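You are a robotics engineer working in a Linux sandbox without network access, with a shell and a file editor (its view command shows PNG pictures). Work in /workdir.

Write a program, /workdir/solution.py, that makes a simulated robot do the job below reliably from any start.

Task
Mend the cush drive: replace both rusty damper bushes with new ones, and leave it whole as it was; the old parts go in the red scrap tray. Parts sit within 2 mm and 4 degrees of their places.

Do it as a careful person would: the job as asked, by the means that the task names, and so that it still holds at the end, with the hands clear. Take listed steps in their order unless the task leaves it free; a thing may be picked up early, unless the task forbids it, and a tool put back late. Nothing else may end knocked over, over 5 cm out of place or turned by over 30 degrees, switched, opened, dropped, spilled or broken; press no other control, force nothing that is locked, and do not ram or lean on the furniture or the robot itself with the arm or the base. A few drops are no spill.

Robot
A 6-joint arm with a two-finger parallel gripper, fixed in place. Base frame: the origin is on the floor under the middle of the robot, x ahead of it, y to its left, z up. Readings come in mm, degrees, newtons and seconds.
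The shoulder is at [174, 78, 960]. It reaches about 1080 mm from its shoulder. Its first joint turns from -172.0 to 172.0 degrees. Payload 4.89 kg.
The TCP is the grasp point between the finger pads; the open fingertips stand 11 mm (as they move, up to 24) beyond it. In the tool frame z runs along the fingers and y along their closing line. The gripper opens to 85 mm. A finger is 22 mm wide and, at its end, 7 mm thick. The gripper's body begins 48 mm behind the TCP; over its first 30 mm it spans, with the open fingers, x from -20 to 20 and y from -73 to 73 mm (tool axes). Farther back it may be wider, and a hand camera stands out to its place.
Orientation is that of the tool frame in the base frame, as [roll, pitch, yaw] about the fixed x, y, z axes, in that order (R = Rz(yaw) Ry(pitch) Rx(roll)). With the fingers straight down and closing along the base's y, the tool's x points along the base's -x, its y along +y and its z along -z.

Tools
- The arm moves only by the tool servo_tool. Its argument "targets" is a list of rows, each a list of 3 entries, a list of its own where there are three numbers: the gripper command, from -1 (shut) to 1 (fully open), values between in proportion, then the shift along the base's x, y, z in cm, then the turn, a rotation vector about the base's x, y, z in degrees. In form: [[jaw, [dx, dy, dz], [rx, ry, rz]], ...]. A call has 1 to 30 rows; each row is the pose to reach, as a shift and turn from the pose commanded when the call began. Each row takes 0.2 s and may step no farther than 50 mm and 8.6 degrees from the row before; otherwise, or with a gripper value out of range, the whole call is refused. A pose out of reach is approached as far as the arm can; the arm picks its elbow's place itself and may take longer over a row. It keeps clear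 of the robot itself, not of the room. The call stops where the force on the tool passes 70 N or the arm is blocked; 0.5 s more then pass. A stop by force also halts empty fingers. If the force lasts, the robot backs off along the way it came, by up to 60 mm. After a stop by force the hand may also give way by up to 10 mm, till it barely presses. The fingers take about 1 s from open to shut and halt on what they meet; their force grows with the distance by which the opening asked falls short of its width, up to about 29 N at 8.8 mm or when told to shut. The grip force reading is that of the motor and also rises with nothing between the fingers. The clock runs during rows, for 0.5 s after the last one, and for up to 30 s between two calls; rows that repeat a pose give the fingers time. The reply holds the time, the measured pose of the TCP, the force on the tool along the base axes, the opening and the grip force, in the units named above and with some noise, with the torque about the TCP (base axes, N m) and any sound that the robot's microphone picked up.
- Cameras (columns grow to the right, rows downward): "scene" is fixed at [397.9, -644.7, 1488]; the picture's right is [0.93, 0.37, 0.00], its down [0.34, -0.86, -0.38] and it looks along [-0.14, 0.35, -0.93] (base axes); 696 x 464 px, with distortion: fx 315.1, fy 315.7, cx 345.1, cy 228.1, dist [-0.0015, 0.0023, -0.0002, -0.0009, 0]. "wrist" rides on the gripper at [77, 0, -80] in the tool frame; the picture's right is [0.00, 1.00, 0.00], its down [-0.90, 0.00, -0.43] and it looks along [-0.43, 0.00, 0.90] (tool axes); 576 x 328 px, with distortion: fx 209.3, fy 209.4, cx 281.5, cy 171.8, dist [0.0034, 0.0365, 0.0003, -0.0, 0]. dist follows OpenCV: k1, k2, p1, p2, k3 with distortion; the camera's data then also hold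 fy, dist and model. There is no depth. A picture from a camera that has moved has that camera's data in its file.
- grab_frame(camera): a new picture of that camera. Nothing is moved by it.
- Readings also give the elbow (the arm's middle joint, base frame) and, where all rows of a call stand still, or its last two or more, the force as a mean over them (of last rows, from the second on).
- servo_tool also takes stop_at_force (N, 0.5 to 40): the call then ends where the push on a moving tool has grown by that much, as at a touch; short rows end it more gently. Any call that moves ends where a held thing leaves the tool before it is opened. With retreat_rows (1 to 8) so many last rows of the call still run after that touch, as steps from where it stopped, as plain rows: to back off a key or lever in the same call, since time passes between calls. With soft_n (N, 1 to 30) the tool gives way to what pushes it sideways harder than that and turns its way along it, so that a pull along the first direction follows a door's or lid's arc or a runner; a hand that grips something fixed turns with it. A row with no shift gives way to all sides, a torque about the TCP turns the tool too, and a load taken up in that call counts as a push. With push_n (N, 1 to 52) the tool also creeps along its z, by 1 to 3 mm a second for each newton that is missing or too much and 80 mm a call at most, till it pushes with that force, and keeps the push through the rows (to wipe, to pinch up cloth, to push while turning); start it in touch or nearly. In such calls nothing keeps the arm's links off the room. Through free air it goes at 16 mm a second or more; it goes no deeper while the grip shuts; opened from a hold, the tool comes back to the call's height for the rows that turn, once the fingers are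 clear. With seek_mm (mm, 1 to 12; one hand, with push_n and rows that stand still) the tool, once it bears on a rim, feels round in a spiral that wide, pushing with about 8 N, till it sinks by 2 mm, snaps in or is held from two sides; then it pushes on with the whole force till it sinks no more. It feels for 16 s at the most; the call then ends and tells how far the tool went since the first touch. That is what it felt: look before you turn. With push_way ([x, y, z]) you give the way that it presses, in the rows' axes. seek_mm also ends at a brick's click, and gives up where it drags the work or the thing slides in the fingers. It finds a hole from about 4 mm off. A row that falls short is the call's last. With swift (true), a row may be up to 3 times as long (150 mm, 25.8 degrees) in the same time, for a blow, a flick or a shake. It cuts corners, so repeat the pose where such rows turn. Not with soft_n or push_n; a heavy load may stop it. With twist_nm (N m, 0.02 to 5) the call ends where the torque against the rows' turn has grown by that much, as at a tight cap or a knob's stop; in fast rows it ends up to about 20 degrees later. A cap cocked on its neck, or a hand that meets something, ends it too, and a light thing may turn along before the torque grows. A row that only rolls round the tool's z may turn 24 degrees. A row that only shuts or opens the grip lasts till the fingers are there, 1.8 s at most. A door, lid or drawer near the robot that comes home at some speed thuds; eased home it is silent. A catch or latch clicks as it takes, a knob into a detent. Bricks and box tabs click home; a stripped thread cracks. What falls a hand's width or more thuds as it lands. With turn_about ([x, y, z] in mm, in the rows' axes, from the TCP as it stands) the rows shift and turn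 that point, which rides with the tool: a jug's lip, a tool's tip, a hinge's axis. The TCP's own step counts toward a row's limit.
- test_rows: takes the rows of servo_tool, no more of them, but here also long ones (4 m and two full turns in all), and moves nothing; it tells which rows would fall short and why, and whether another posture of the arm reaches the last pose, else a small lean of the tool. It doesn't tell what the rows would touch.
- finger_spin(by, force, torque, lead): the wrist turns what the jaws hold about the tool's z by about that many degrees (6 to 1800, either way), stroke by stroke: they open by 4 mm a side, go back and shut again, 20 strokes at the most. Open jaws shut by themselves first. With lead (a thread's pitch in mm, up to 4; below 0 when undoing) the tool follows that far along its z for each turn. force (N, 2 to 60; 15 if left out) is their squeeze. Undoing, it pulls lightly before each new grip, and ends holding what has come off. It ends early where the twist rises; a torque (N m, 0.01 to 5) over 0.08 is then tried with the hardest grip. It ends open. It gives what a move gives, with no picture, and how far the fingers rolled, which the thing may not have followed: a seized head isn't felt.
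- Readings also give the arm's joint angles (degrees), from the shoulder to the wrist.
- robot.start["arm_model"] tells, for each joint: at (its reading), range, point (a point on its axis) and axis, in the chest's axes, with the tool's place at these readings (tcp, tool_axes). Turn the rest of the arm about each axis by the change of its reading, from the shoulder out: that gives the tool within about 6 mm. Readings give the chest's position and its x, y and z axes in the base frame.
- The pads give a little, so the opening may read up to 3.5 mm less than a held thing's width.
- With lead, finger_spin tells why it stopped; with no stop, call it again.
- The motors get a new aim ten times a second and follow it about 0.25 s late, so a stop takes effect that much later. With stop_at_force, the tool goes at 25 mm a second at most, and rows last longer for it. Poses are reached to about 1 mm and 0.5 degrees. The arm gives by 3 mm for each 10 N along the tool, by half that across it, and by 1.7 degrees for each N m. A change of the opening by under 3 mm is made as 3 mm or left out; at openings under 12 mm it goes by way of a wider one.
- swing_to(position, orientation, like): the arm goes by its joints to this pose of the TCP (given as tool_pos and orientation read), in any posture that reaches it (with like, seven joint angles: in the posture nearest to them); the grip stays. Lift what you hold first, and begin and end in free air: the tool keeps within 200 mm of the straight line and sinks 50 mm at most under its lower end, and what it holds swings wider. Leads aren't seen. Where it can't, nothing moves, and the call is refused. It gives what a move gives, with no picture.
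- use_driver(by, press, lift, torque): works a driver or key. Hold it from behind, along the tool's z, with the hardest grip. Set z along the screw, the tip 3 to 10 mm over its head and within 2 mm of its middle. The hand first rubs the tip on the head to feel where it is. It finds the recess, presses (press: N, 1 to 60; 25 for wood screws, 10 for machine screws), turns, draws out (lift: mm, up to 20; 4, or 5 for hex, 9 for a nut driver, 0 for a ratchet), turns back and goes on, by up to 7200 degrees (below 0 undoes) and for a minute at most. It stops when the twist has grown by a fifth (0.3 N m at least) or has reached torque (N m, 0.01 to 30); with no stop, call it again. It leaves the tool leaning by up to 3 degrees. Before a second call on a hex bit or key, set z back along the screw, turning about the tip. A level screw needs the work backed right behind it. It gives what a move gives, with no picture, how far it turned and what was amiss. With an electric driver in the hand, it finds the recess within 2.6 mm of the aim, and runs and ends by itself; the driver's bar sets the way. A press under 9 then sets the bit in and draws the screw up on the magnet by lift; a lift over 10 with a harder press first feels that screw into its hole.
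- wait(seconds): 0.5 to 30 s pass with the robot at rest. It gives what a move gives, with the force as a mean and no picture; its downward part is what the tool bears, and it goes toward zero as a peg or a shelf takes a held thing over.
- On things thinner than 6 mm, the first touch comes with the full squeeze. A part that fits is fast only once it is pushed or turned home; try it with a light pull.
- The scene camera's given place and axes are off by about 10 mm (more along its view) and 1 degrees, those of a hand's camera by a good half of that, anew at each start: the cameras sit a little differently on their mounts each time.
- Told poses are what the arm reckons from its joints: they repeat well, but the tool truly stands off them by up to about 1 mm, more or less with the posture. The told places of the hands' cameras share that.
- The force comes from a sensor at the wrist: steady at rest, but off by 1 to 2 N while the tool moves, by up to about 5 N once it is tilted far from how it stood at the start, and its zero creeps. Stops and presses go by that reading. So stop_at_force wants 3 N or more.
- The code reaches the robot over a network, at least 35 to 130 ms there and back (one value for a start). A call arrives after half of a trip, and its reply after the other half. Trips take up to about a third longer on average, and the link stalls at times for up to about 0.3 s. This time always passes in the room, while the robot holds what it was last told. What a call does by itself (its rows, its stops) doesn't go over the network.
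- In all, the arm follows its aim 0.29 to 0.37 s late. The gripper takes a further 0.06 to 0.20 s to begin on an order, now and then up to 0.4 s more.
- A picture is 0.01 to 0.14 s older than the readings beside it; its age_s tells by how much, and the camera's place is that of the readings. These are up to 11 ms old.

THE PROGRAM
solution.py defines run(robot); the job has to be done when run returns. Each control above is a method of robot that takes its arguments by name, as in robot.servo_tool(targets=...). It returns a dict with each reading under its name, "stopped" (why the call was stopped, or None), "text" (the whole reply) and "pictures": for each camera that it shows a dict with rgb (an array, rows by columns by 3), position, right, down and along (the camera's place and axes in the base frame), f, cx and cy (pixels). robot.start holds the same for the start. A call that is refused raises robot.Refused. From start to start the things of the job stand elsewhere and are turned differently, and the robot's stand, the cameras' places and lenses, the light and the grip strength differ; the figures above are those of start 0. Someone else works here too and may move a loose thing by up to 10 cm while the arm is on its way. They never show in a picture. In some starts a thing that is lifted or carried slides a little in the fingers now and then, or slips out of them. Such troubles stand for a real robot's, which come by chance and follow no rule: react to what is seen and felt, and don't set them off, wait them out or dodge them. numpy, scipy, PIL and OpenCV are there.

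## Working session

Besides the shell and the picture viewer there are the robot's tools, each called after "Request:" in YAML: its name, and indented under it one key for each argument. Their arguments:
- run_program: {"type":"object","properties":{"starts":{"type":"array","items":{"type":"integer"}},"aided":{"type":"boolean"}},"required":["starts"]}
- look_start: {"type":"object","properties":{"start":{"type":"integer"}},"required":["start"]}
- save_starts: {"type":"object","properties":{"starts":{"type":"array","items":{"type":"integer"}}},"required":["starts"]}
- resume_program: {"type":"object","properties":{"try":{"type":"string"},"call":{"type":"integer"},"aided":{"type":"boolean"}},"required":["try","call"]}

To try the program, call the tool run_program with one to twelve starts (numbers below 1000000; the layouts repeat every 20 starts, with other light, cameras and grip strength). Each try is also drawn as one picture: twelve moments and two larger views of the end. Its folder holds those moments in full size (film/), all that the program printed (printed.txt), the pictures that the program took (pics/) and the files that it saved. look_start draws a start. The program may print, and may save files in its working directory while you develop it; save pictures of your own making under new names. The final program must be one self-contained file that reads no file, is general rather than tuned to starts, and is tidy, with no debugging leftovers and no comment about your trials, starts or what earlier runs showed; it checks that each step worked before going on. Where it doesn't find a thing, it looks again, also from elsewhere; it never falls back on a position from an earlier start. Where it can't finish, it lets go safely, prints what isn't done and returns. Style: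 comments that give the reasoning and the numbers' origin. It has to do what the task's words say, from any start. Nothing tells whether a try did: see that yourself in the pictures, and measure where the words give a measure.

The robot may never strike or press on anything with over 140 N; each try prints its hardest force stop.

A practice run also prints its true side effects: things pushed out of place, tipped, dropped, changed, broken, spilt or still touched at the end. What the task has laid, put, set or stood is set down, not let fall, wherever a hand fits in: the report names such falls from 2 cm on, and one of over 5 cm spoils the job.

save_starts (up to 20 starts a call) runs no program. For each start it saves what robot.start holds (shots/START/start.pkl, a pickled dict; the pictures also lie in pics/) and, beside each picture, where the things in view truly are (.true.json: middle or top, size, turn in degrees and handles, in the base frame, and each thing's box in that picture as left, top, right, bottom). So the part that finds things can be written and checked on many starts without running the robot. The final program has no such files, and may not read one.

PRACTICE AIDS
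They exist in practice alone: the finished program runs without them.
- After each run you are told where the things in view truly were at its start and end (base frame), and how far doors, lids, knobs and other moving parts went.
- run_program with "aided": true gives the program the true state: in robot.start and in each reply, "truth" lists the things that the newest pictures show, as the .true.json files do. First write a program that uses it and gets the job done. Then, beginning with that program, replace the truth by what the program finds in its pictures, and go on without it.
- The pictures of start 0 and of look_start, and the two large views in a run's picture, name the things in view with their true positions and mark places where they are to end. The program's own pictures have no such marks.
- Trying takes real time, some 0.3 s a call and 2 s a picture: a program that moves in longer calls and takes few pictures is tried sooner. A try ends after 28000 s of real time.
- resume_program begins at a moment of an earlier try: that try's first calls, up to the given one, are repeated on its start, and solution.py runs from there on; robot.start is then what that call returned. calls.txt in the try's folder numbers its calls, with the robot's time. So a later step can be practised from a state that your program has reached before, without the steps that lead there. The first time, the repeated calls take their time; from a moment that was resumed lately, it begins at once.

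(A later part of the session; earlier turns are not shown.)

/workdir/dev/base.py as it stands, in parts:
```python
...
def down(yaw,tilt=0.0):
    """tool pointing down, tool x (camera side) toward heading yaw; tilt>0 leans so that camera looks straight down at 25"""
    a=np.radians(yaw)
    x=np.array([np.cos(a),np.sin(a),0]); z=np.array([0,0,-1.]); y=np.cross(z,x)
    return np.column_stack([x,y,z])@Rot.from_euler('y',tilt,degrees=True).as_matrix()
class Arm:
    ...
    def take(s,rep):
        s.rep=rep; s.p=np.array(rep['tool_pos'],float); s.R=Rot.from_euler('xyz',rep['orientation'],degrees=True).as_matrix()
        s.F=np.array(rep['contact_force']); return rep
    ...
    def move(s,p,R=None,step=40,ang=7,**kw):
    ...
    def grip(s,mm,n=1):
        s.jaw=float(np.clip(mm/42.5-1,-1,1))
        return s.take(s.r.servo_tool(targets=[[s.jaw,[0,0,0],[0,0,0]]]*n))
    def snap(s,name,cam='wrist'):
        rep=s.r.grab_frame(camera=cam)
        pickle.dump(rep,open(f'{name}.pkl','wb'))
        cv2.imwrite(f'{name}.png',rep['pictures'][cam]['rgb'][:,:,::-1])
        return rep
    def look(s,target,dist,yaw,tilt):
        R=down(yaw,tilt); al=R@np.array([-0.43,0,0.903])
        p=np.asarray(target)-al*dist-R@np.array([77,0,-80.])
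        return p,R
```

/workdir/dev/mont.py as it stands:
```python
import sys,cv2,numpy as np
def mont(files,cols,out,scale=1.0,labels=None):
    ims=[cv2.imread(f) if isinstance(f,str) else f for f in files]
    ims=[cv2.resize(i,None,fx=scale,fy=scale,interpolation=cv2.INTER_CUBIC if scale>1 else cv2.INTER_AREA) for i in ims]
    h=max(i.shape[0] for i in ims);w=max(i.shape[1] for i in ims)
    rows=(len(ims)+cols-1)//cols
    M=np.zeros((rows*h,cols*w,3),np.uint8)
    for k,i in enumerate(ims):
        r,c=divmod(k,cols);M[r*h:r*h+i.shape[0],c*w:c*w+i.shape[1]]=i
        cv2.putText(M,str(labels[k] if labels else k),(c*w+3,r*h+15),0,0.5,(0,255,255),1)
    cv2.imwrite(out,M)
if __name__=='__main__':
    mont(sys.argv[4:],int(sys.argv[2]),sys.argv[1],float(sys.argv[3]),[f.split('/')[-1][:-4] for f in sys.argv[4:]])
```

```bash
cd /workdir/runs/003_start1; ls . pics; cat calls.txt | cut -c1-150 | head -30; python3 ../../dev/mont.py m.png 2 1.7 card.png card2.png card3.png side.png;  python3 ../../dev/mont.py m2.png 2 1.7 top0.png top1.png top2.png bush.png tray.png
```

```text
.:
bush.pkl
bush.png
calls.txt
card.pkl
card.png
card2.pkl
card2.png
card3.pkl
card3.png
film
film.png
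pics
printed.txt
side.pkl
side.png
solution.py
top0.pkl
top0.png
top1.pkl
top1.png
top2.pkl
top2.png
tray.pkl
tray.png

pics:
000_scene.json
000_scene.png
000_wrist.json
000_wrist.png
003_wrist.json
003_wrist.png
006_wrist.json
006_wrist.png
008_wrist.json
008_wrist.png
012_wrist.json
012_wrist.png
014_wrist.json
014_wrist.png
016_wrist.json
016_wrist.png
020_wrist.json
020_wrist.png
025_wrist.json
025_wrist.png
028_wrist.json
028_wrist.png
1 2.4 s servo_tool
2 4.5 s servo_tool
3 4.5 s grab_frame
4 5.6 s servo_tool
5 5.7 s grab_frame
6 7.2 s servo_tool
7 7.2 s grab_frame
8 9.7 s servo_tool
9 11.2 s servo_tool
10 11.2 s grab_frame
11 12.3 s servo_tool
12 12.4 s grab_frame
13 13.9 s servo_tool
14 13.9 s grab_frame
15 15.4 s servo_tool
16 17.3 s servo_tool
17 17.3 s grab_frame
18 19.2 s servo_tool
19 21.9 s servo_tool
20 23.6 s servo_tool
21 23.6 s grab_frame
22 24.9 s servo_tool
23 26.6 s servo_tool
24 26.6 s grab_frame
```

View /workdir/runs/003_start1/m.png

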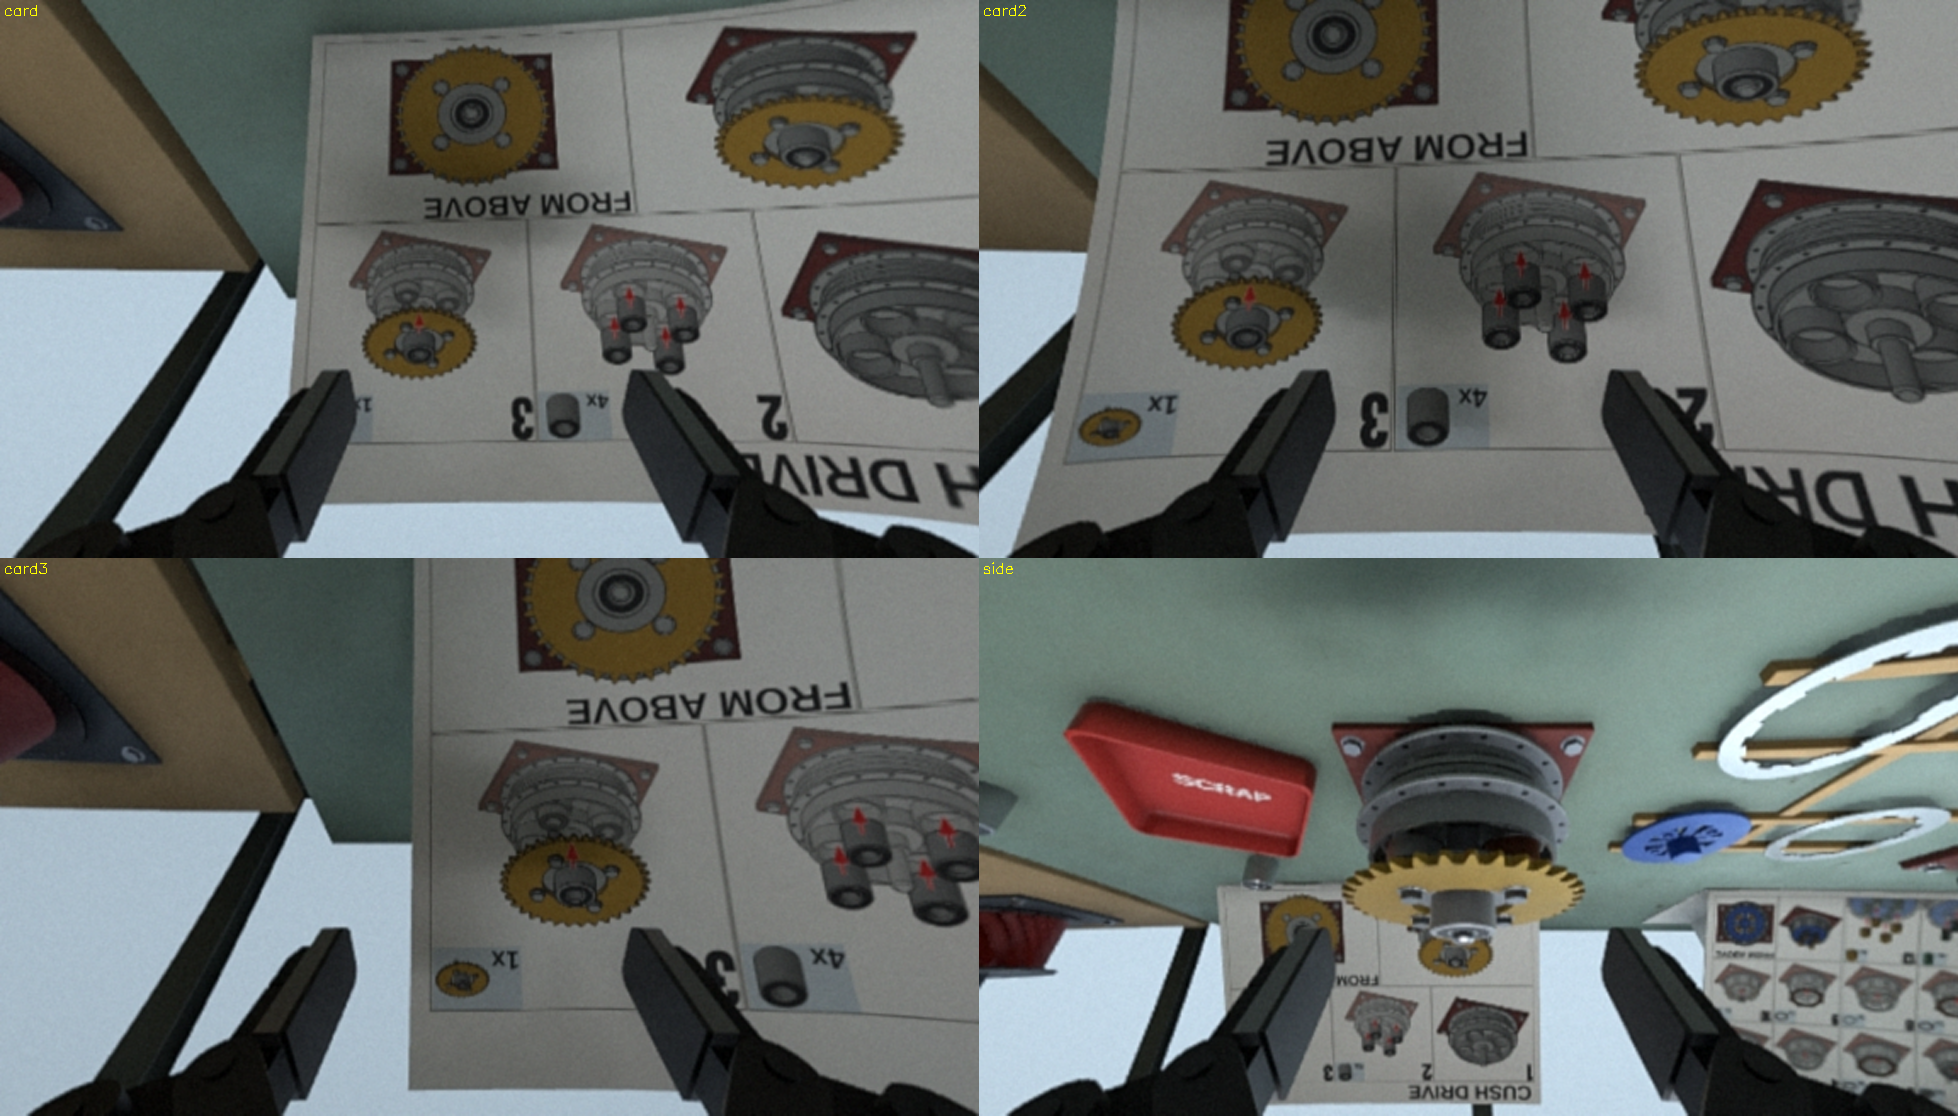

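View /workdir/runs/003_start1/m2.png

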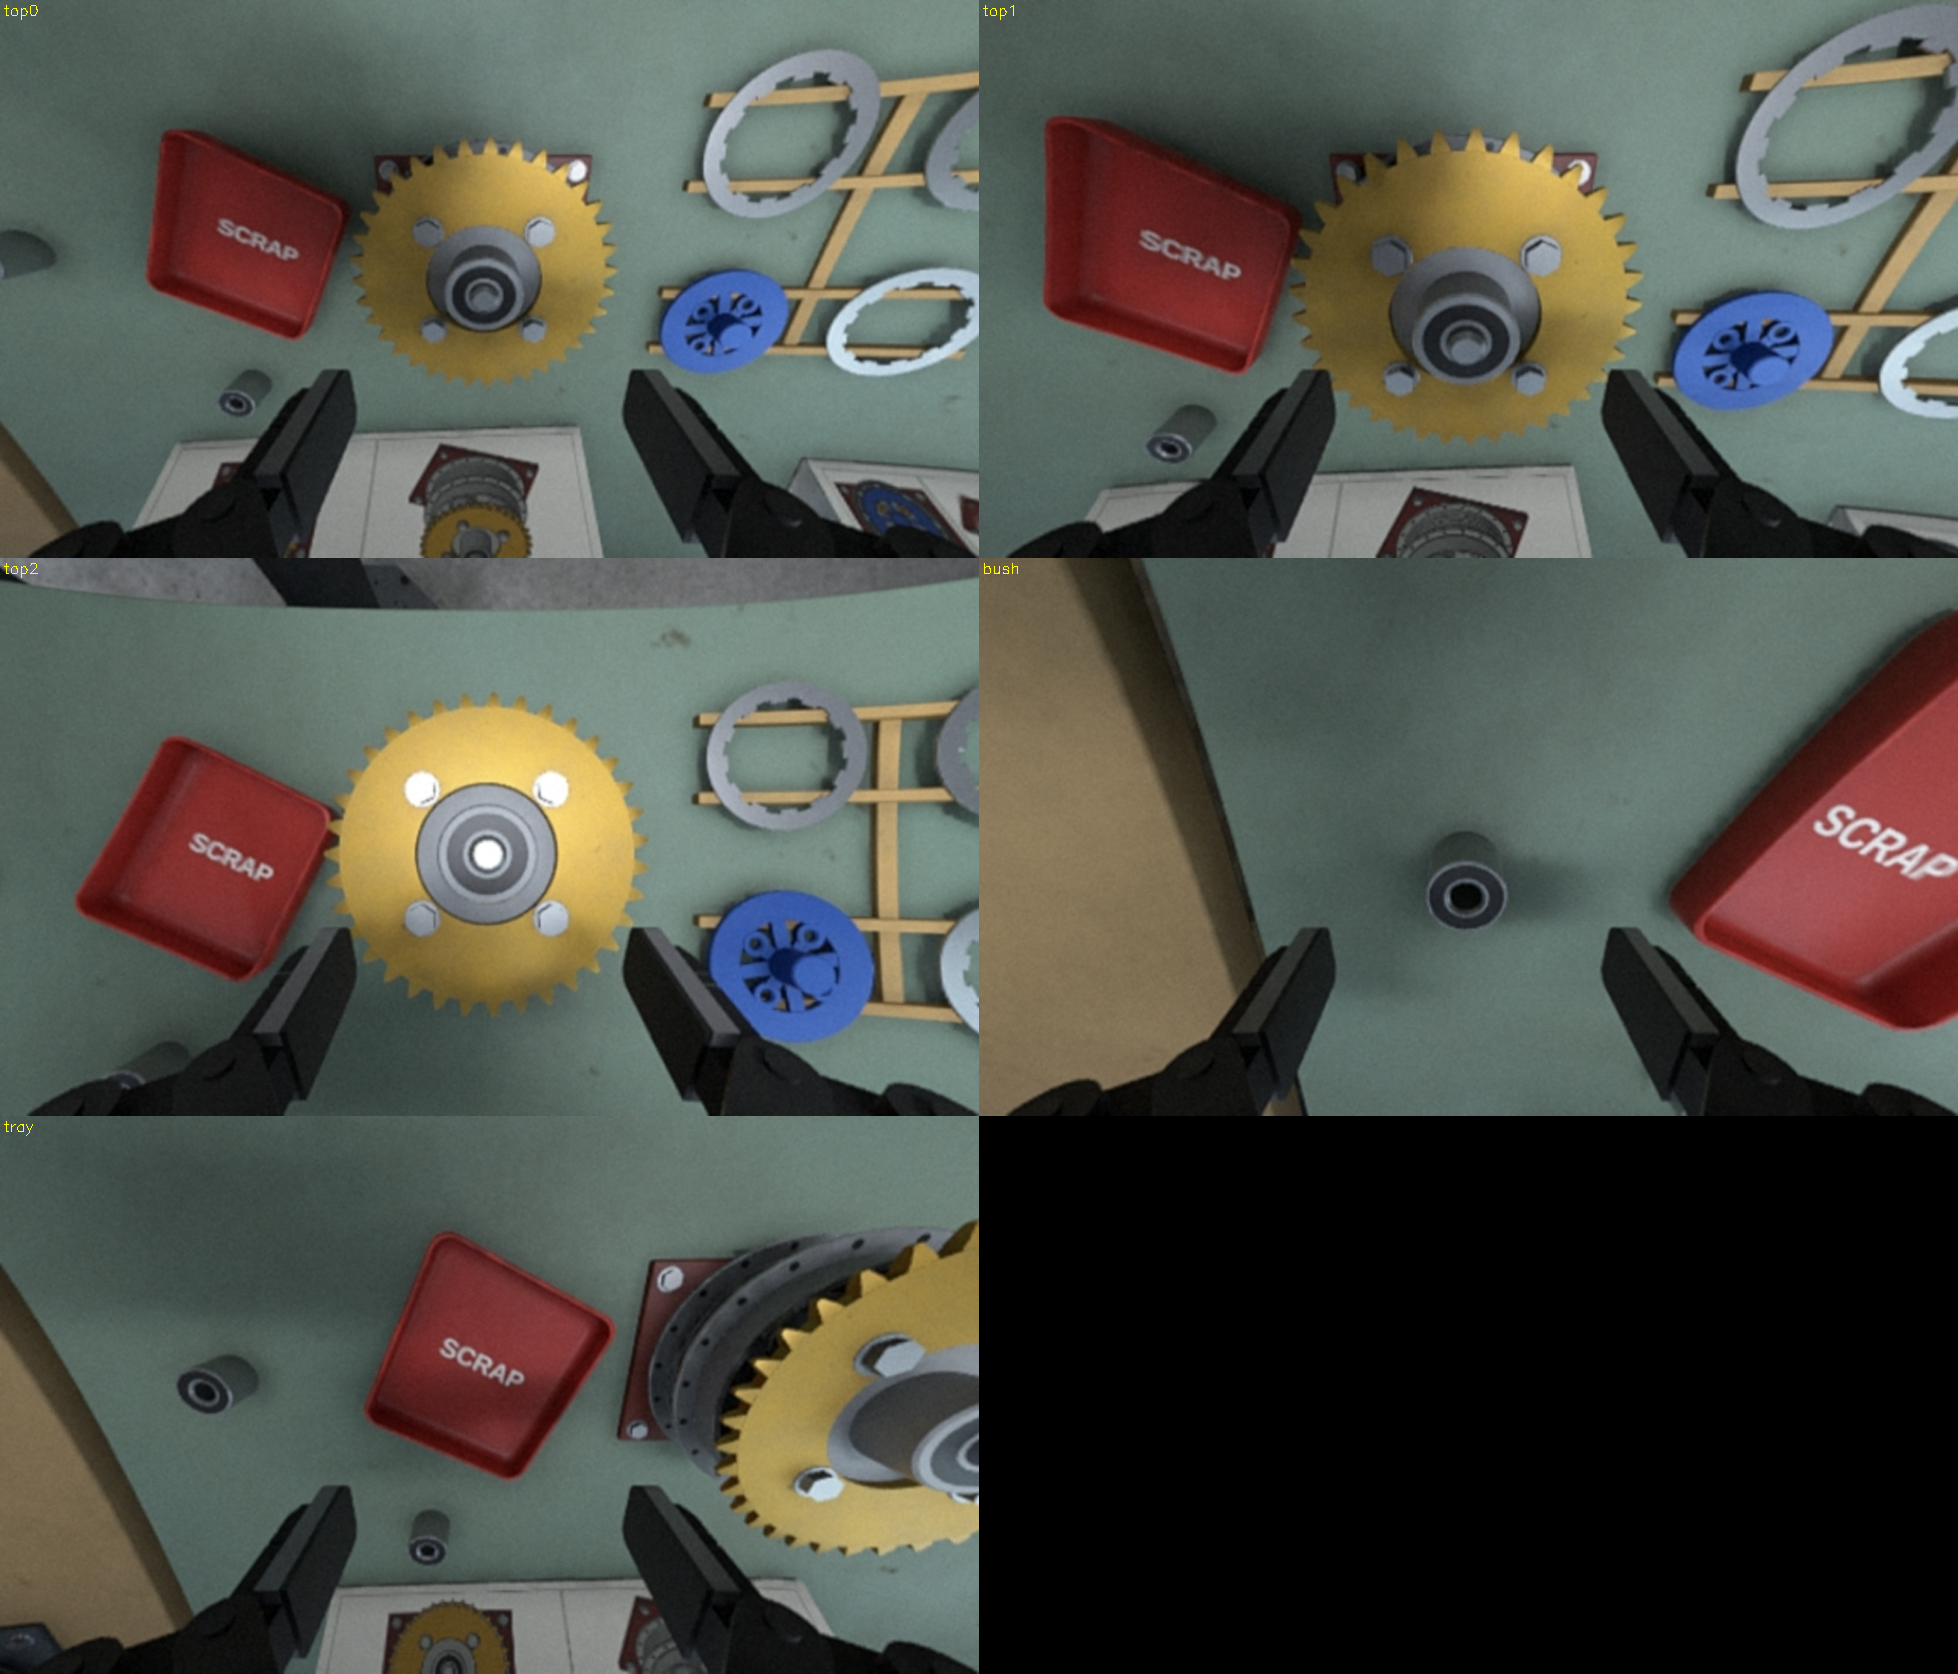

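```bash
cd /workdir; cat dev/base.py > solution.py; cat >> solution.py <<'E'
def show(A,tag): 
    r=A.rep; print(tag,r['clock'],r['tool_pos'],r['orientation'],r['contact_force'],r['wrist_torque'],r['opening'],r['grip_force'],r['stopped'])
def tr(rep,key=('bush','carrier')):
    for t in rep['truth']:
        if any(k in t['name'] for k in key): print('    ',t)
def run(robot):
    A=Arm(robot)
    c=np.array([535,310,856.])
    A.move([620,20,1000],down(180))
    A.move([620,20,790],down(180))
    for o in (85,55,42,32,20):
        A.grip(o); A.move([620,20,775]); r=A.move([620,20,740],step=2,stop_at_force=4); show(A,f'touch {o}')
        A.take(robot.wait(seconds=0.5)); show(A,'w')
        A.move([620,20,780])
    print(r['text'])
    A.move([620,20,950]); A.grip(60)
    A.move([535,310,950]); A.move([535,310,875]); show(A,'above')
    A.grip(44); A.move([535,310,845],step=2,stop_at_force=4); show(A,'touch flange')
    A.move([535,310,A.p[2]+3]); A.grip(0); show(A,'gripped'); A.snap('held0')
    z=A.p[2]
    for dz in (3,6,10,20,30,45,60,100):
        A.move([535,310,z+dz],step=3); show(A,f'lift {dz}')
    A.take(robot.wait(seconds=0.5)); show(A,'w'); tr(A.snap('held1'))
    tr(A.snap('scene1','scene'))
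    A.move([700,310,z+100]); A.move([680,230,z+100]); A.move([680,230,z-45]); show(A,'pre')
    A.move([680,230,z-70],step=2,stop_at_force=6); show(A,'set')
    A.take(robot.wait(seconds=0.5)); show(A,'w')
    A.grip(70); A.move([680,230,950]); tr(A.snap('parked'))
    A.grip(85)
    h=np.array([535,310,823.])
    p,R=A.look(h,150,180,25); A.move(p,R); tr(A.snap('hub0'))
    p,R=A.look(h,170,180,0); A.move(p,R); tr(A.snap('hub1'))
    A.move([450,310,950],down(180))
    p,R=A.look(h,200,180,-30); print(p); A.move(p,R); A.snap('hub2')
    A.move([450,310,980],down(180))
    tr(A.snap('scene2','scene'))
E
```

```text
(no output)
```

Request:
run_program:
  starts: [1]
  aided: true

```text
start 1: the program ran to its end; ended at 86 s after 65 calls; force stops 0; side effects: none; picture: runs/004_start1/film.png
truly, at the start (base frame, mm): damper bush middle [684.0, 86.0, 755.0], turned 179.0 degrees; damper bush middle [550.0, -45.0, 755.0], turned -29.0 degrees; damper bush middle [505.0, 280.0, 807.0], turned -90.0 degrees; sprocket carrier middle [535.0, 310.0, 829.0], turned -90.0 degrees; cush scrap top [539.0, 129.0, 744.0], turned 63.0 degrees; red scrap tray middle [539.0, 129.0, 753.0], turned 63.0 degrees
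truly, at the end (base frame, mm): damper bush middle [684.0, 86.0, 755.0], turned 179.0 degrees; damper bush middle [565.0, 339.0, 807.0], turned -90.0 degrees; damper bush middle [550.0, -45.0, 755.0], turned -29.0 degrees; damper bush middle [505.0, 280.0, 807.0], turned -90.0 degrees; sprocket carrier middle [681.0, 230.0, 767.0], turned -90.0 degrees; rusty damper bush middle [565.0, 280.0, 807.0], turned -90.0 degrees; rusty damper bush middle [505.0, 339.0, 807.0], turned -90.0 degrees; cush scrap top [539.0, 129.0, 744.0], turned 63.0 degrees; red scrap tray middle [539.0, 129.0, 753.0], turned 63.0 degrees; steel plate middle [468.0, 518.0, 750.0], turned -69.0 degrees; pressure plate middle [612.0, 518.0, 760.0], turned -80.0 degrees; plate rest middle [540.0, 588.0, 744.0], turned -90.0 degrees; steel plate middle [468.0, 658.0, 750.0], turned -83.0 degrees; cush drive leaflet middle [844.0, 205.0, 873.0], turned -87.0 degrees; steel plate middle [612.0, 658.0, 750.0], turned -55.0 degrees
7.0], 'size': [152.0, 152.0, 54.0], 'yaw': -90.0, 'tilt': 0, 'foot_top_z': [740.0, 794.0]}
     {'name': 'rusty damper bush', 'centre': [565.0, 280.0, 807.0], 'size': [32.0, 32.0, 31.0], 'yaw': -90.0, 'tilt': 0, 'foot_top_z': [792.0, 823.0]}
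     {'name': 'rusty damper bush', 'centre': [505.0, 339.0, 807.0], 'size': [32.0, 32.0, 31.0], 'yaw': -90.0, 'tilt': 0, 'foot_top_z': [792.0, 823.0]}
     {'name': 'damper bush', 'centre': [684.0, 86.0, 755.0], 'size': [32.0, 32.0, 31.0], 'yaw': 179.0, 'tilt': 0, 'foot_top_z': [740.0, 771.0]}
     {'name': 'damper bush', 'centre': [565.0, 339.0, 807.0], 'size': [32.0, 32.0, 31.0], 'yaw': -90.0, 'tilt': 0, 'foot_top_z': [792.0, 823.0]}
     {'name': 'damper bush', 'centre': [550.0, -45.0, 755.0], 'size': [32.0, 32.0, 31.0], 'yaw': -29.0, 'tilt': 0, 'foot_top_z': [740.0, 771.0]}
     {'name': 'damper bush', 'centre': [505.0, 280.0, 807.0], 'size': [32.0, 32.0, 31.0], 'yaw': -90.0, 'tilt': 0, 'foot_top_z': [792.0, 823.0]}
     {'name': 'sprocket carrier', 'centre': [681.0, 230.0, 767.0], 'size': [152.0, 152.0, 54.0], 'yaw': -90.0, 'tilt': 0, 'foot_top_z': [740.0, 794.0]}
     {'name': 'rusty damper bush', 'centre': [565.0, 280.0, 807.0], 'size': [32.0, 32.0, 31.0], 'yaw': -90.0, 'tilt': 0, 'foot_top_z': [792.0, 823.0]}
     {'name': 'rusty damper bush', 'centre': [505.0, 339.0, 807.0], 'size': [32.0, 32.0, 31.0], 'yaw': -90.0, 'tilt': 0, 'foot_top_z': [792.0, 823.0]}
[476.90577137 310.         905.62215562]
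     {'name': 'damper bush', 'centre': [684.0, 86.0, 755.0], 'size': [32.0, 32.0, 31.0], 'yaw': 179.0, 'tilt': 0, 'foot_top_z': [740.0, 771.0]}
     {'name': 'damper bush', 'centre': [565.0, 339.0, 807.0], 'size': [32.0, 32.0, 31.0], 'yaw': -90.0, 'tilt': 0, 'foot_top_z': [792.0, 823.0]}
     {'name': 'damper bush', 'centre': [550.0, -45.0, 755.0], 'size': [32.0, 32.0, 31.0], 'yaw': -29.0, 'tilt': 0, 'foot_top_z': [740.0, 771.0]}
     {'name': 'damper bush', 'centre': [505.0, 280.0, 807.0], 'size': [32.0, 32.0, 31.0], 'yaw': -90.0, 'tilt': 0, 'foot_top_z': [792.0, 823.0]}
     {'name': 'sprocket carrier', 'centre': [681.0, 230.0, 767.0], 'size': [152.0, 152.0, 54.0], 'yaw': -90.0, 'tilt': 0, 'foot_top_z': [740.0, 794.0]}
     {'name': 'rusty damper bush', 'centre': [565.0, 280.0, 807.0], 'size': [32.0, 32.0, 31.0], 'yaw': -90.0, 'tilt': 0, 'foot_top_z': [792.0, 823.0]}
     {'name': 'rusty damper bush', 'centre': [505.0, 339.0, 807.0], 'size': [32.0, 32.0, 31.0], 'yaw': -90.0, 'tilt': 0, 'foot_top_z': [792.0, 823.0]}
```

```bash
cd /workdir/runs/004_start1; grep -v "'name'" printed.txt; python3 ../../dev/mont.py m.png 2 1.7 held0.png parked.png hub0.png hub1.png hub2.png held1.png
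```

```text
STOP stopped in row 15: the force on the tool changed by as much as was asked; the commanded pose now lies on the row's line, as far along as the tool got
touch 85 9.6 [619.7, 19.7, 750.7] [-180.0, 0.0, 179.9] [0.5, -0.6, 1.1] [0.07, 0.05, 0.01] 85.1 0.4 stopped in row 15: the force on the tool changed by as much as was asked; the commanded pose now lies on the row's line, as far along as the tool got
w 10.7 [619.7, 19.7, 750.7] [-180.0, 0.0, 179.9] [0.2, -0.6, 1.0] [0.08, 0.03, 0.01] 85.1 0.1 None
STOP stopped in row 10: the force on the tool changed by as much as was asked; the commanded pose now lies on the row's line, as far along as the tool got
touch 55 16.5 [620.5, 20.6, 760.0] [-180.0, 0.0, 179.9] [0.6, -0.6, 1.0] [0.1, 0.07, 0.02] 55.3 0.0 stopped in row 10: the force on the tool changed by as much as was asked; the commanded pose now lies on the row's line, as far along as the tool got
w 17.6 [620.5, 20.6, 760.0] [-179.9, 0.0, 179.9] [0.6, -0.7, 1.0] [0.1, 0.08, 0.02] 55.3 0.1 None
STOP stopped in row 9: the force on the tool changed by as much as was asked; the commanded pose now lies on the row's line, as far along as the tool got
touch 42 22.9 [620.3, 19.2, 762.1] [-180.0, 0.0, 179.9] [0.1, -0.1, 0.9] [0.02, 0.03, 0.02] 42.4 0.0 stopped in row 9: the force on the tool changed by as much as was asked; the commanded pose now lies on the row's line, as far along as the tool got
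w 24.0 [620.3, 19.2, 762.2] [-180.0, 0.0, 179.9] [0.3, -0.1, 0.9] [0.02, 0.02, 0.02] 42.4 0.0 None
STOP stopped in row 8: the force on the tool changed by as much as was asked; the commanded pose now lies on the row's line, as far along as the tool got
touch 32 29.0 [620.1, 20.1, 763.0] [-180.0, 0.0, 179.9] [0.1, -0.2, 0.5] [0.03, 0.02, 0.03] 32.5 0.1 stopped in row 8: the force on the tool changed by as much as was asked; the commanded pose now lies on the row's line, as far along as the tool got
w 30.1 [620.2, 20.1, 763.0] [-180.0, 0.0, 179.9] [0.5, -0.2, 0.7] [0.02, 0.06, 0.03] 32.5 0.2 None
STOP stopped in row 8: the force on the tool changed by as much as was asked; the commanded pose now lies on the row's line, as far along as the tool got
touch 20 35.2 [619.4, 20.0, 764.0] [-180.0, 0.0, 179.9] [0.3, -0.1, 0.5] [0.03, 0.05, 0.04] 20.3 0.2 stopped in row 8: the force on the tool changed by as much as was asked; the commanded pose now lies on the row's line, as far along as the tool got
w 36.3 [619.4, 20.0, 764.0] [-180.0, 0.0, 179.9] [0.2, -0.3, 0.8] [0.05, 0.04, 0.04] 20.3 0.1 None
clock: 35.2
tool_pos: [619.4, 20.0, 764.0]
orientation: [-180.0, 0.0, 179.9]
contact_force: [0.3, -0.1, 0.5]
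wrist_torque: [0.03, 0.05, 0.04]
opening: 20.3
grip_force: 0.2
joint angles: [-11.8, 30.7, 0.0, 113.9, 144.6, 90.0, -11.7]
elbow: [273.7, -37.0, 1325.9]
joints allow a turn about the tool's z of: [180.0, -160.0]
chest position: [0.1, 0.1, 960.0]
chest axes: [[1.0, 0.0, 0.0], [0.0, 1.0, 0.0], [0.0, 0.0, 1.0]]
stopped in row 8: the force on the tool changed by as much as was asked; the commanded pose now lies on the row's line, as far along as the tool got
above 43.8 [535.0, 310.9, 874.8] [-179.9, 0.0, 179.9] [0.3, -0.4, 0.5] [0.06, 0.05, 0.02] 60.4 0.1 None
STOP stopped in row 13: the force on the tool changed by as much as was asked; the commanded pose now lies on the row's line, as far along as the tool got
touch flange 48.3 [534.9, 310.6, 853.7] [-180.0, 0.0, 179.9] [0.2, -0.2, 0.8] [0.02, 0.02, 0.02] 44.5 0.1 stopped in row 13: the force on the tool changed by as much as was asked; the commanded pose now lies on the row's line, as far along as the tool got
gripped 51.0 [534.8, 309.4, 856.9] [-179.9, 0.0, 179.9] [0.1, -0.1, 0.5] [0.02, 0.02, -0.02] 42.0 40.8 None
lift 3 52.2 [534.8, 309.4, 858.0] [-179.9, 0.0, 179.9] [-0.1, -0.5, -4.8] [0.07, 0.01, 0.0] 42.0 40.6 None
lift 6 53.1 [535.0, 309.4, 860.7] [-179.9, 0.0, 179.9] [0.3, -0.4, -5.5] [0.05, 0.06, 0.02] 42.0 40.6 None
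lift 10 54.1 [534.7, 309.7, 866.5] [-179.9, 0.0, 179.9] [-0.1, -0.7, -5.0] [0.1, -0.02, -0.01] 42.0 40.2 None
lift 20 55.6 [535.3, 309.8, 876.8] [-179.9, 0.0, 179.9] [0.3, -0.5, -5.2] [0.08, 0.04, 0.01] 42.0 40.4 None
lift 30 57.1 [535.3, 309.7, 886.9] [-179.9, 0.0, 179.9] [0.2, -0.5, -5.0] [0.06, 0.04, 0.0] 42.0 40.4 None
lift 45 58.8 [535.3, 309.6, 902.1] [-179.9, 0.0, 179.9] [0.3, 0.1, -5.5] [-0.05, 0.03, 0.0] 42.0 40.0 None
lift 60 60.4 [535.2, 309.9, 916.6] [-179.9, 0.0, 179.9] [0.3, -0.5, -5.2] [0.06, 0.05, 0.02] 42.0 40.2 None
lift 100 63.9 [535.7, 309.6, 956.4] [-179.9, 0.0, 179.9] [-0.1, -0.6, -5.4] [0.08, 0.0, -0.01] 42.0 40.1 None
w 65.0 [535.7, 309.5, 956.2] [-179.9, 0.0, 179.9] [-0.2, -0.2, -5.4] [0.02, -0.03, -0.02] 42.0 39.6 None
pre 69.5 [679.8, 230.0, 811.4] [-179.9, 0.0, 179.9] [0.4, -0.7, -4.9] [0.09, 0.05, -0.01] 42.0 40.8 None
STOP stopped in row 12: the force on the tool changed by as much as was asked; the commanded pose now lies on the row's line, as far along as the tool got
set 72.4 [681.0, 230.1, 795.0] [-179.9, 0.0, 179.9] [0.2, -0.4, -5.2] [0.04, 0.04, 0.01] 42.0 41.0 stopped in row 12: the force on the tool changed by as much as was asked; the commanded pose now lies on the row's line, as far along as the tool got
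w 73.5 [681.1, 230.1, 795.1] [-179.9, 0.0, 179.9] [0.0, -0.6, -5.0] [0.07, 0.01, 0.01] 42.0 41.0 None
[476.90577137 310.         905.62215562]
```

View /workdir/runs/004_start1/m.png

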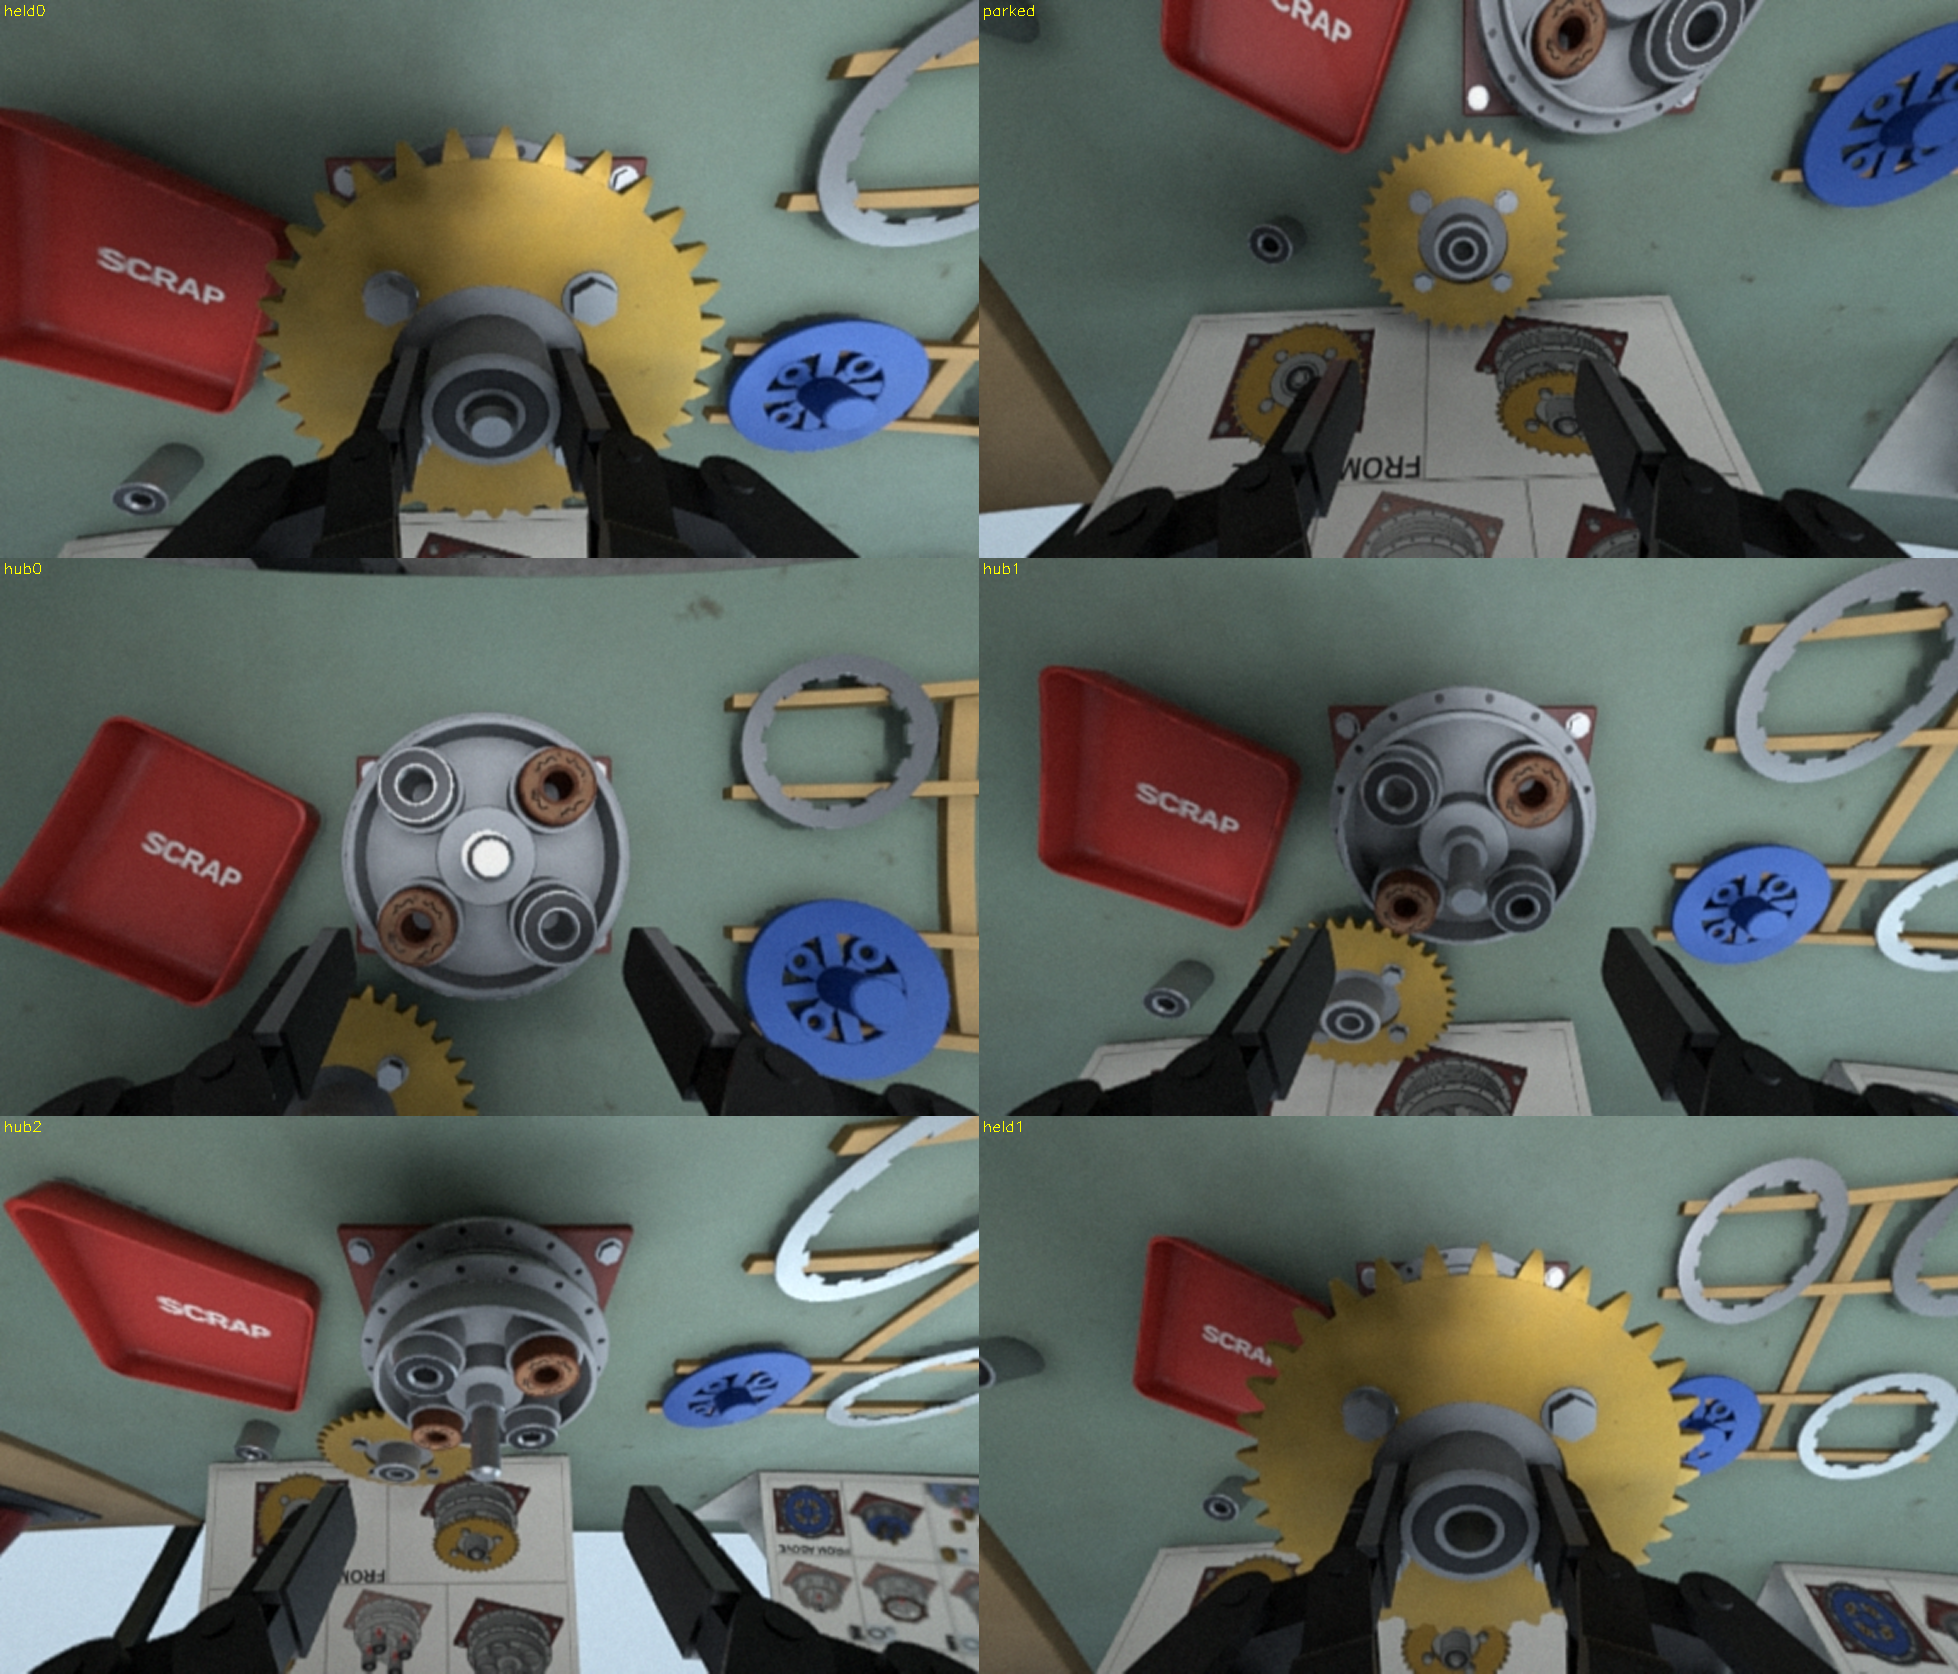

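```bash
cd /workdir
cat dev/base.py > solution.py; cat >> solution.py <<'E'
def show(A,tag): 
    r=A.rep; print(tag,r['clock'],r['tool_pos'],r['orientation'],r['contact_force'],r['wrist_torque'],r['opening'],r['grip_force'],(r['stopped'] or '')[:30])
def tr(rep,key=('bush','carrier')):
    for t in rep['truth']:
        if any(k in t['name'] for k in key): print('    ',t['name'],t['centre'],t['yaw'],t['tilt'])
def fine(A,p,n=3,log=False):
    p=np.array(p,float)
    A.move(p)
    for k in range(n):
        e=p-A.p
        if log: print('   err',e.round(2), A.rep['orientation'])
        if np.linalg.norm(e[:2])<0.2 and not log: break
        A.take(A.r.servo_tool(targets=[[A.jaw,(e/10).tolist(),[0,0,0]]]*2))
    A.cp=p.copy()
def run(robot):
    A=Arm(robot)
    b=np.array([535-29.7,310+29.7])
    A.move([*b,920],down(135)); A.grip(44)
    fine(A,[*b,870],5,True); A.snap('hover')
    fine(A,[*b,855],5,True)
    A.grip(36)
    A.move([*b,825],step=2,stop_at_force=4); show(A,'rim touch')
    z=A.p[2]
    fine(A,[*b,z+1],3,True); A.grip(0); show(A,'grip'); A.snap('g0')
    for dz in (3,6,10,15,20,25,40):
        A.move([*b,z+dz],step=2); show(A,f'lift {dz}')
    tr(A.snap('g1'))
    for off in ((0,0),(0.5,0),(1,0),(1.5,0),(2,0),(3,0),(-1,0),(-2,0),(0,1),(0,2),(0,-1),(0,-2)):
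        fine(A,[*(b+off),z+26]); show(A,f'pre {off}')
        A.move([*(b+off),z-2],step=2,stop_at_force=6); show(A,f'   ins {off}')
        A.move([*A.cp[:2],z+26],step=5)
    tr(A.snap('g2'))
    A.move([*b,z+60]); A.snap('g3')
    A.move([*b,900]); A.move([539,129,900]); A.move([539,129,850]); A.snap('tr0'); A.move([539,129,800]); A.move([539,129,770],step=2,stop_at_force=4); show(A,'tray')
    A.grip(50); A.move([539,129,880]); tr(A.snap('tr1'))
    A.move([*b,900]); fine(A,[*b,860]); A.snap('empty0')
    A.move([*b,900]); A.snap('empty1')
    h=np.array([*b,812.])
    p,R=A.look(h,130,135,25); A.move(p,R); A.snap('empty2')
E
```

```text
(no output)
```

Request:
resume_program:
  try: "runs/004_start1"
  call: 65
  aided: true

```text
start 1: the program ran to its end; ended at 224 s after 116 calls; force stops 0; side effects: cush bush is still touched; cush bush is still touched; picture: runs/005_start1/film.png
truly, at the start (base frame, mm): damper bush middle [684.0, 86.0, 755.0], turned 179.0 degrees; damper bush middle [550.0, -45.0, 755.0], turned -29.0 degrees; damper bush middle [505.0, 280.0, 807.0], turned -90.0 degrees; sprocket carrier middle [535.0, 310.0, 829.0], turned -90.0 degrees; cush scrap top [539.0, 129.0, 744.0], turned 63.0 degrees; red scrap tray middle [539.0, 129.0, 753.0], turned 63.0 degrees
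truly, at the end (base frame, mm): damper bush middle [565.0, 339.0, 807.0], turned -86.0 degrees; damper bush middle [506.0, 280.0, 807.0], turned -91.0 degrees; sprocket carrier middle [681.0, 230.0, 767.0], turned -90.0 degrees; rusty damper bush middle [565.0, 280.0, 807.0], turned -90.0 degrees; rusty damper bush middle [540.0, 129.0, 759.0], turned -90.0 degrees; cush scrap top [539.0, 129.0, 744.0], turned 63.0 degrees; red scrap tray middle [539.0, 129.0, 753.0], turned 63.0 degrees; steel plate middle [468.0, 518.0, 750.0], turned -69.0 degrees; pressure plate middle [612.0, 518.0, 760.0], turned -80.0 degrees; plate rest middle [540.0, 588.0, 744.0], turned -90.0 degrees; cush drive leaflet middle [844.0, 205.0, 873.0], turned -87.0 degrees; steel plate middle [468.0, 658.0, 750.0], turned -83.0 degrees; steel plate middle [612.0, 658.0, 750.0], turned -55.0 degrees
0.3, 134.8] [0.5, -0.2, -0.4] [0.01, 0.03, 0.01] 31.9 41.3 
STOP stopped in row 7: the force on the tool changed by as much as was asked; the commanded pose now lies on the row's line, as far along as the tool got
   ins (0, 1) 182.2 [505.7, 339.9, 850.8] [-179.9, -0.1, 134.8] [1.1, -2.9, -1.5] [-0.01, 0.0, -0.01] 31.9 40.6 stopped in row 7: the force on
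pre (0, 2) 187.4 [504.7, 342.4, 859.6] [180.0, -0.3, 134.8] [-0.2, -0.5, -0.4] [0.08, -0.03, -0.01] 31.9 40.8 
STOP stopped in row 5: the force on the tool changed by as much as was asked; the commanded pose now lies on the row's line, as far along as the tool got
   ins (0, 2) 189.0 [504.7, 342.0, 853.6] [180.0, -0.3, 134.8] [0.6, -0.7, 0.4] [0.03, 0.05, 0.04] 31.9 40.8 stopped in row 5: the force on
pre (0, -1) 194.1 [505.3, 339.1, 859.4] [180.0, -0.3, 134.8] [0.3, -0.4, -0.7] [0.04, 0.06, -0.02] 31.9 40.5 
STOP stopped in row 14: the force on the tool changed by as much as was asked; the commanded pose now lies on the row's line, as far along as the tool got
   ins (0, -1) 197.6 [505.5, 339.6, 834.7] [180.0, -0.3, 134.8] [0.0, -0.5, 0.8] [0.1, 0.02, 0.01] 31.9 40.9 stopped in row 14: the force o
pre (0, -2) 203.4 [505.3, 337.2, 859.4] [180.0, -0.3, 134.8] [0.0, 0.0, -0.2] [-0.01, 0.01, -0.02] 31.9 40.6 
STOP stopped in row 6: the force on the tool changed by as much as was asked; the commanded pose now lies on the row's line, as far along as the tool got
   ins (0, -2) 205.1 [505.4, 337.4, 853.7] [179.9, -0.3, 134.8] [0.1, 0.4, 0.7] [-0.05, -0.02, 0.0] 31.9 41.1 stopped in row 6: the force on
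     damper bush [684.0, 86.0, 755.0] 179.0 0
     damper bush [565.0, 339.0, 807.0] -90.0 0
     damper bush [505.0, 280.0, 807.0] -90.0 0
     sprocket carrier [681.0, 230.0, 767.0] -90.0 0
     rusty damper bush [565.0, 280.0, 807.0] -90.0 0
     rusty damper bush [505.0, 337.0, 832.0] -90.0 0
STOP stopped in row 9: the force on the tool changed by as much as was asked; the commanded pose now lies on the row's line, as far along as the tool got
tray 214.5 [539.6, 129.1, 786.6] [180.0, -0.3, 134.8] [0.0, -0.8, 0.8] [0.06, 0.01, 0.01] 31.9 41.0 stopped in row 9: the force on
     damper bush [684.0, 86.0, 755.0] 179.0 0
     damper bush [565.0, 339.0, 807.0] -90.0 0
     damper bush [550.0, -45.0, 755.0] -29.0 0
     damper bush [505.0, 280.0, 807.0] -90.0 0
     sprocket carrier [681.0, 230.0, 767.0] -90.0 0
     rusty damper bush [565.0, 280.0, 807.0] -90.0 0
     rusty damper bush [540.0, 129.0, 759.0] -90.0 0
```

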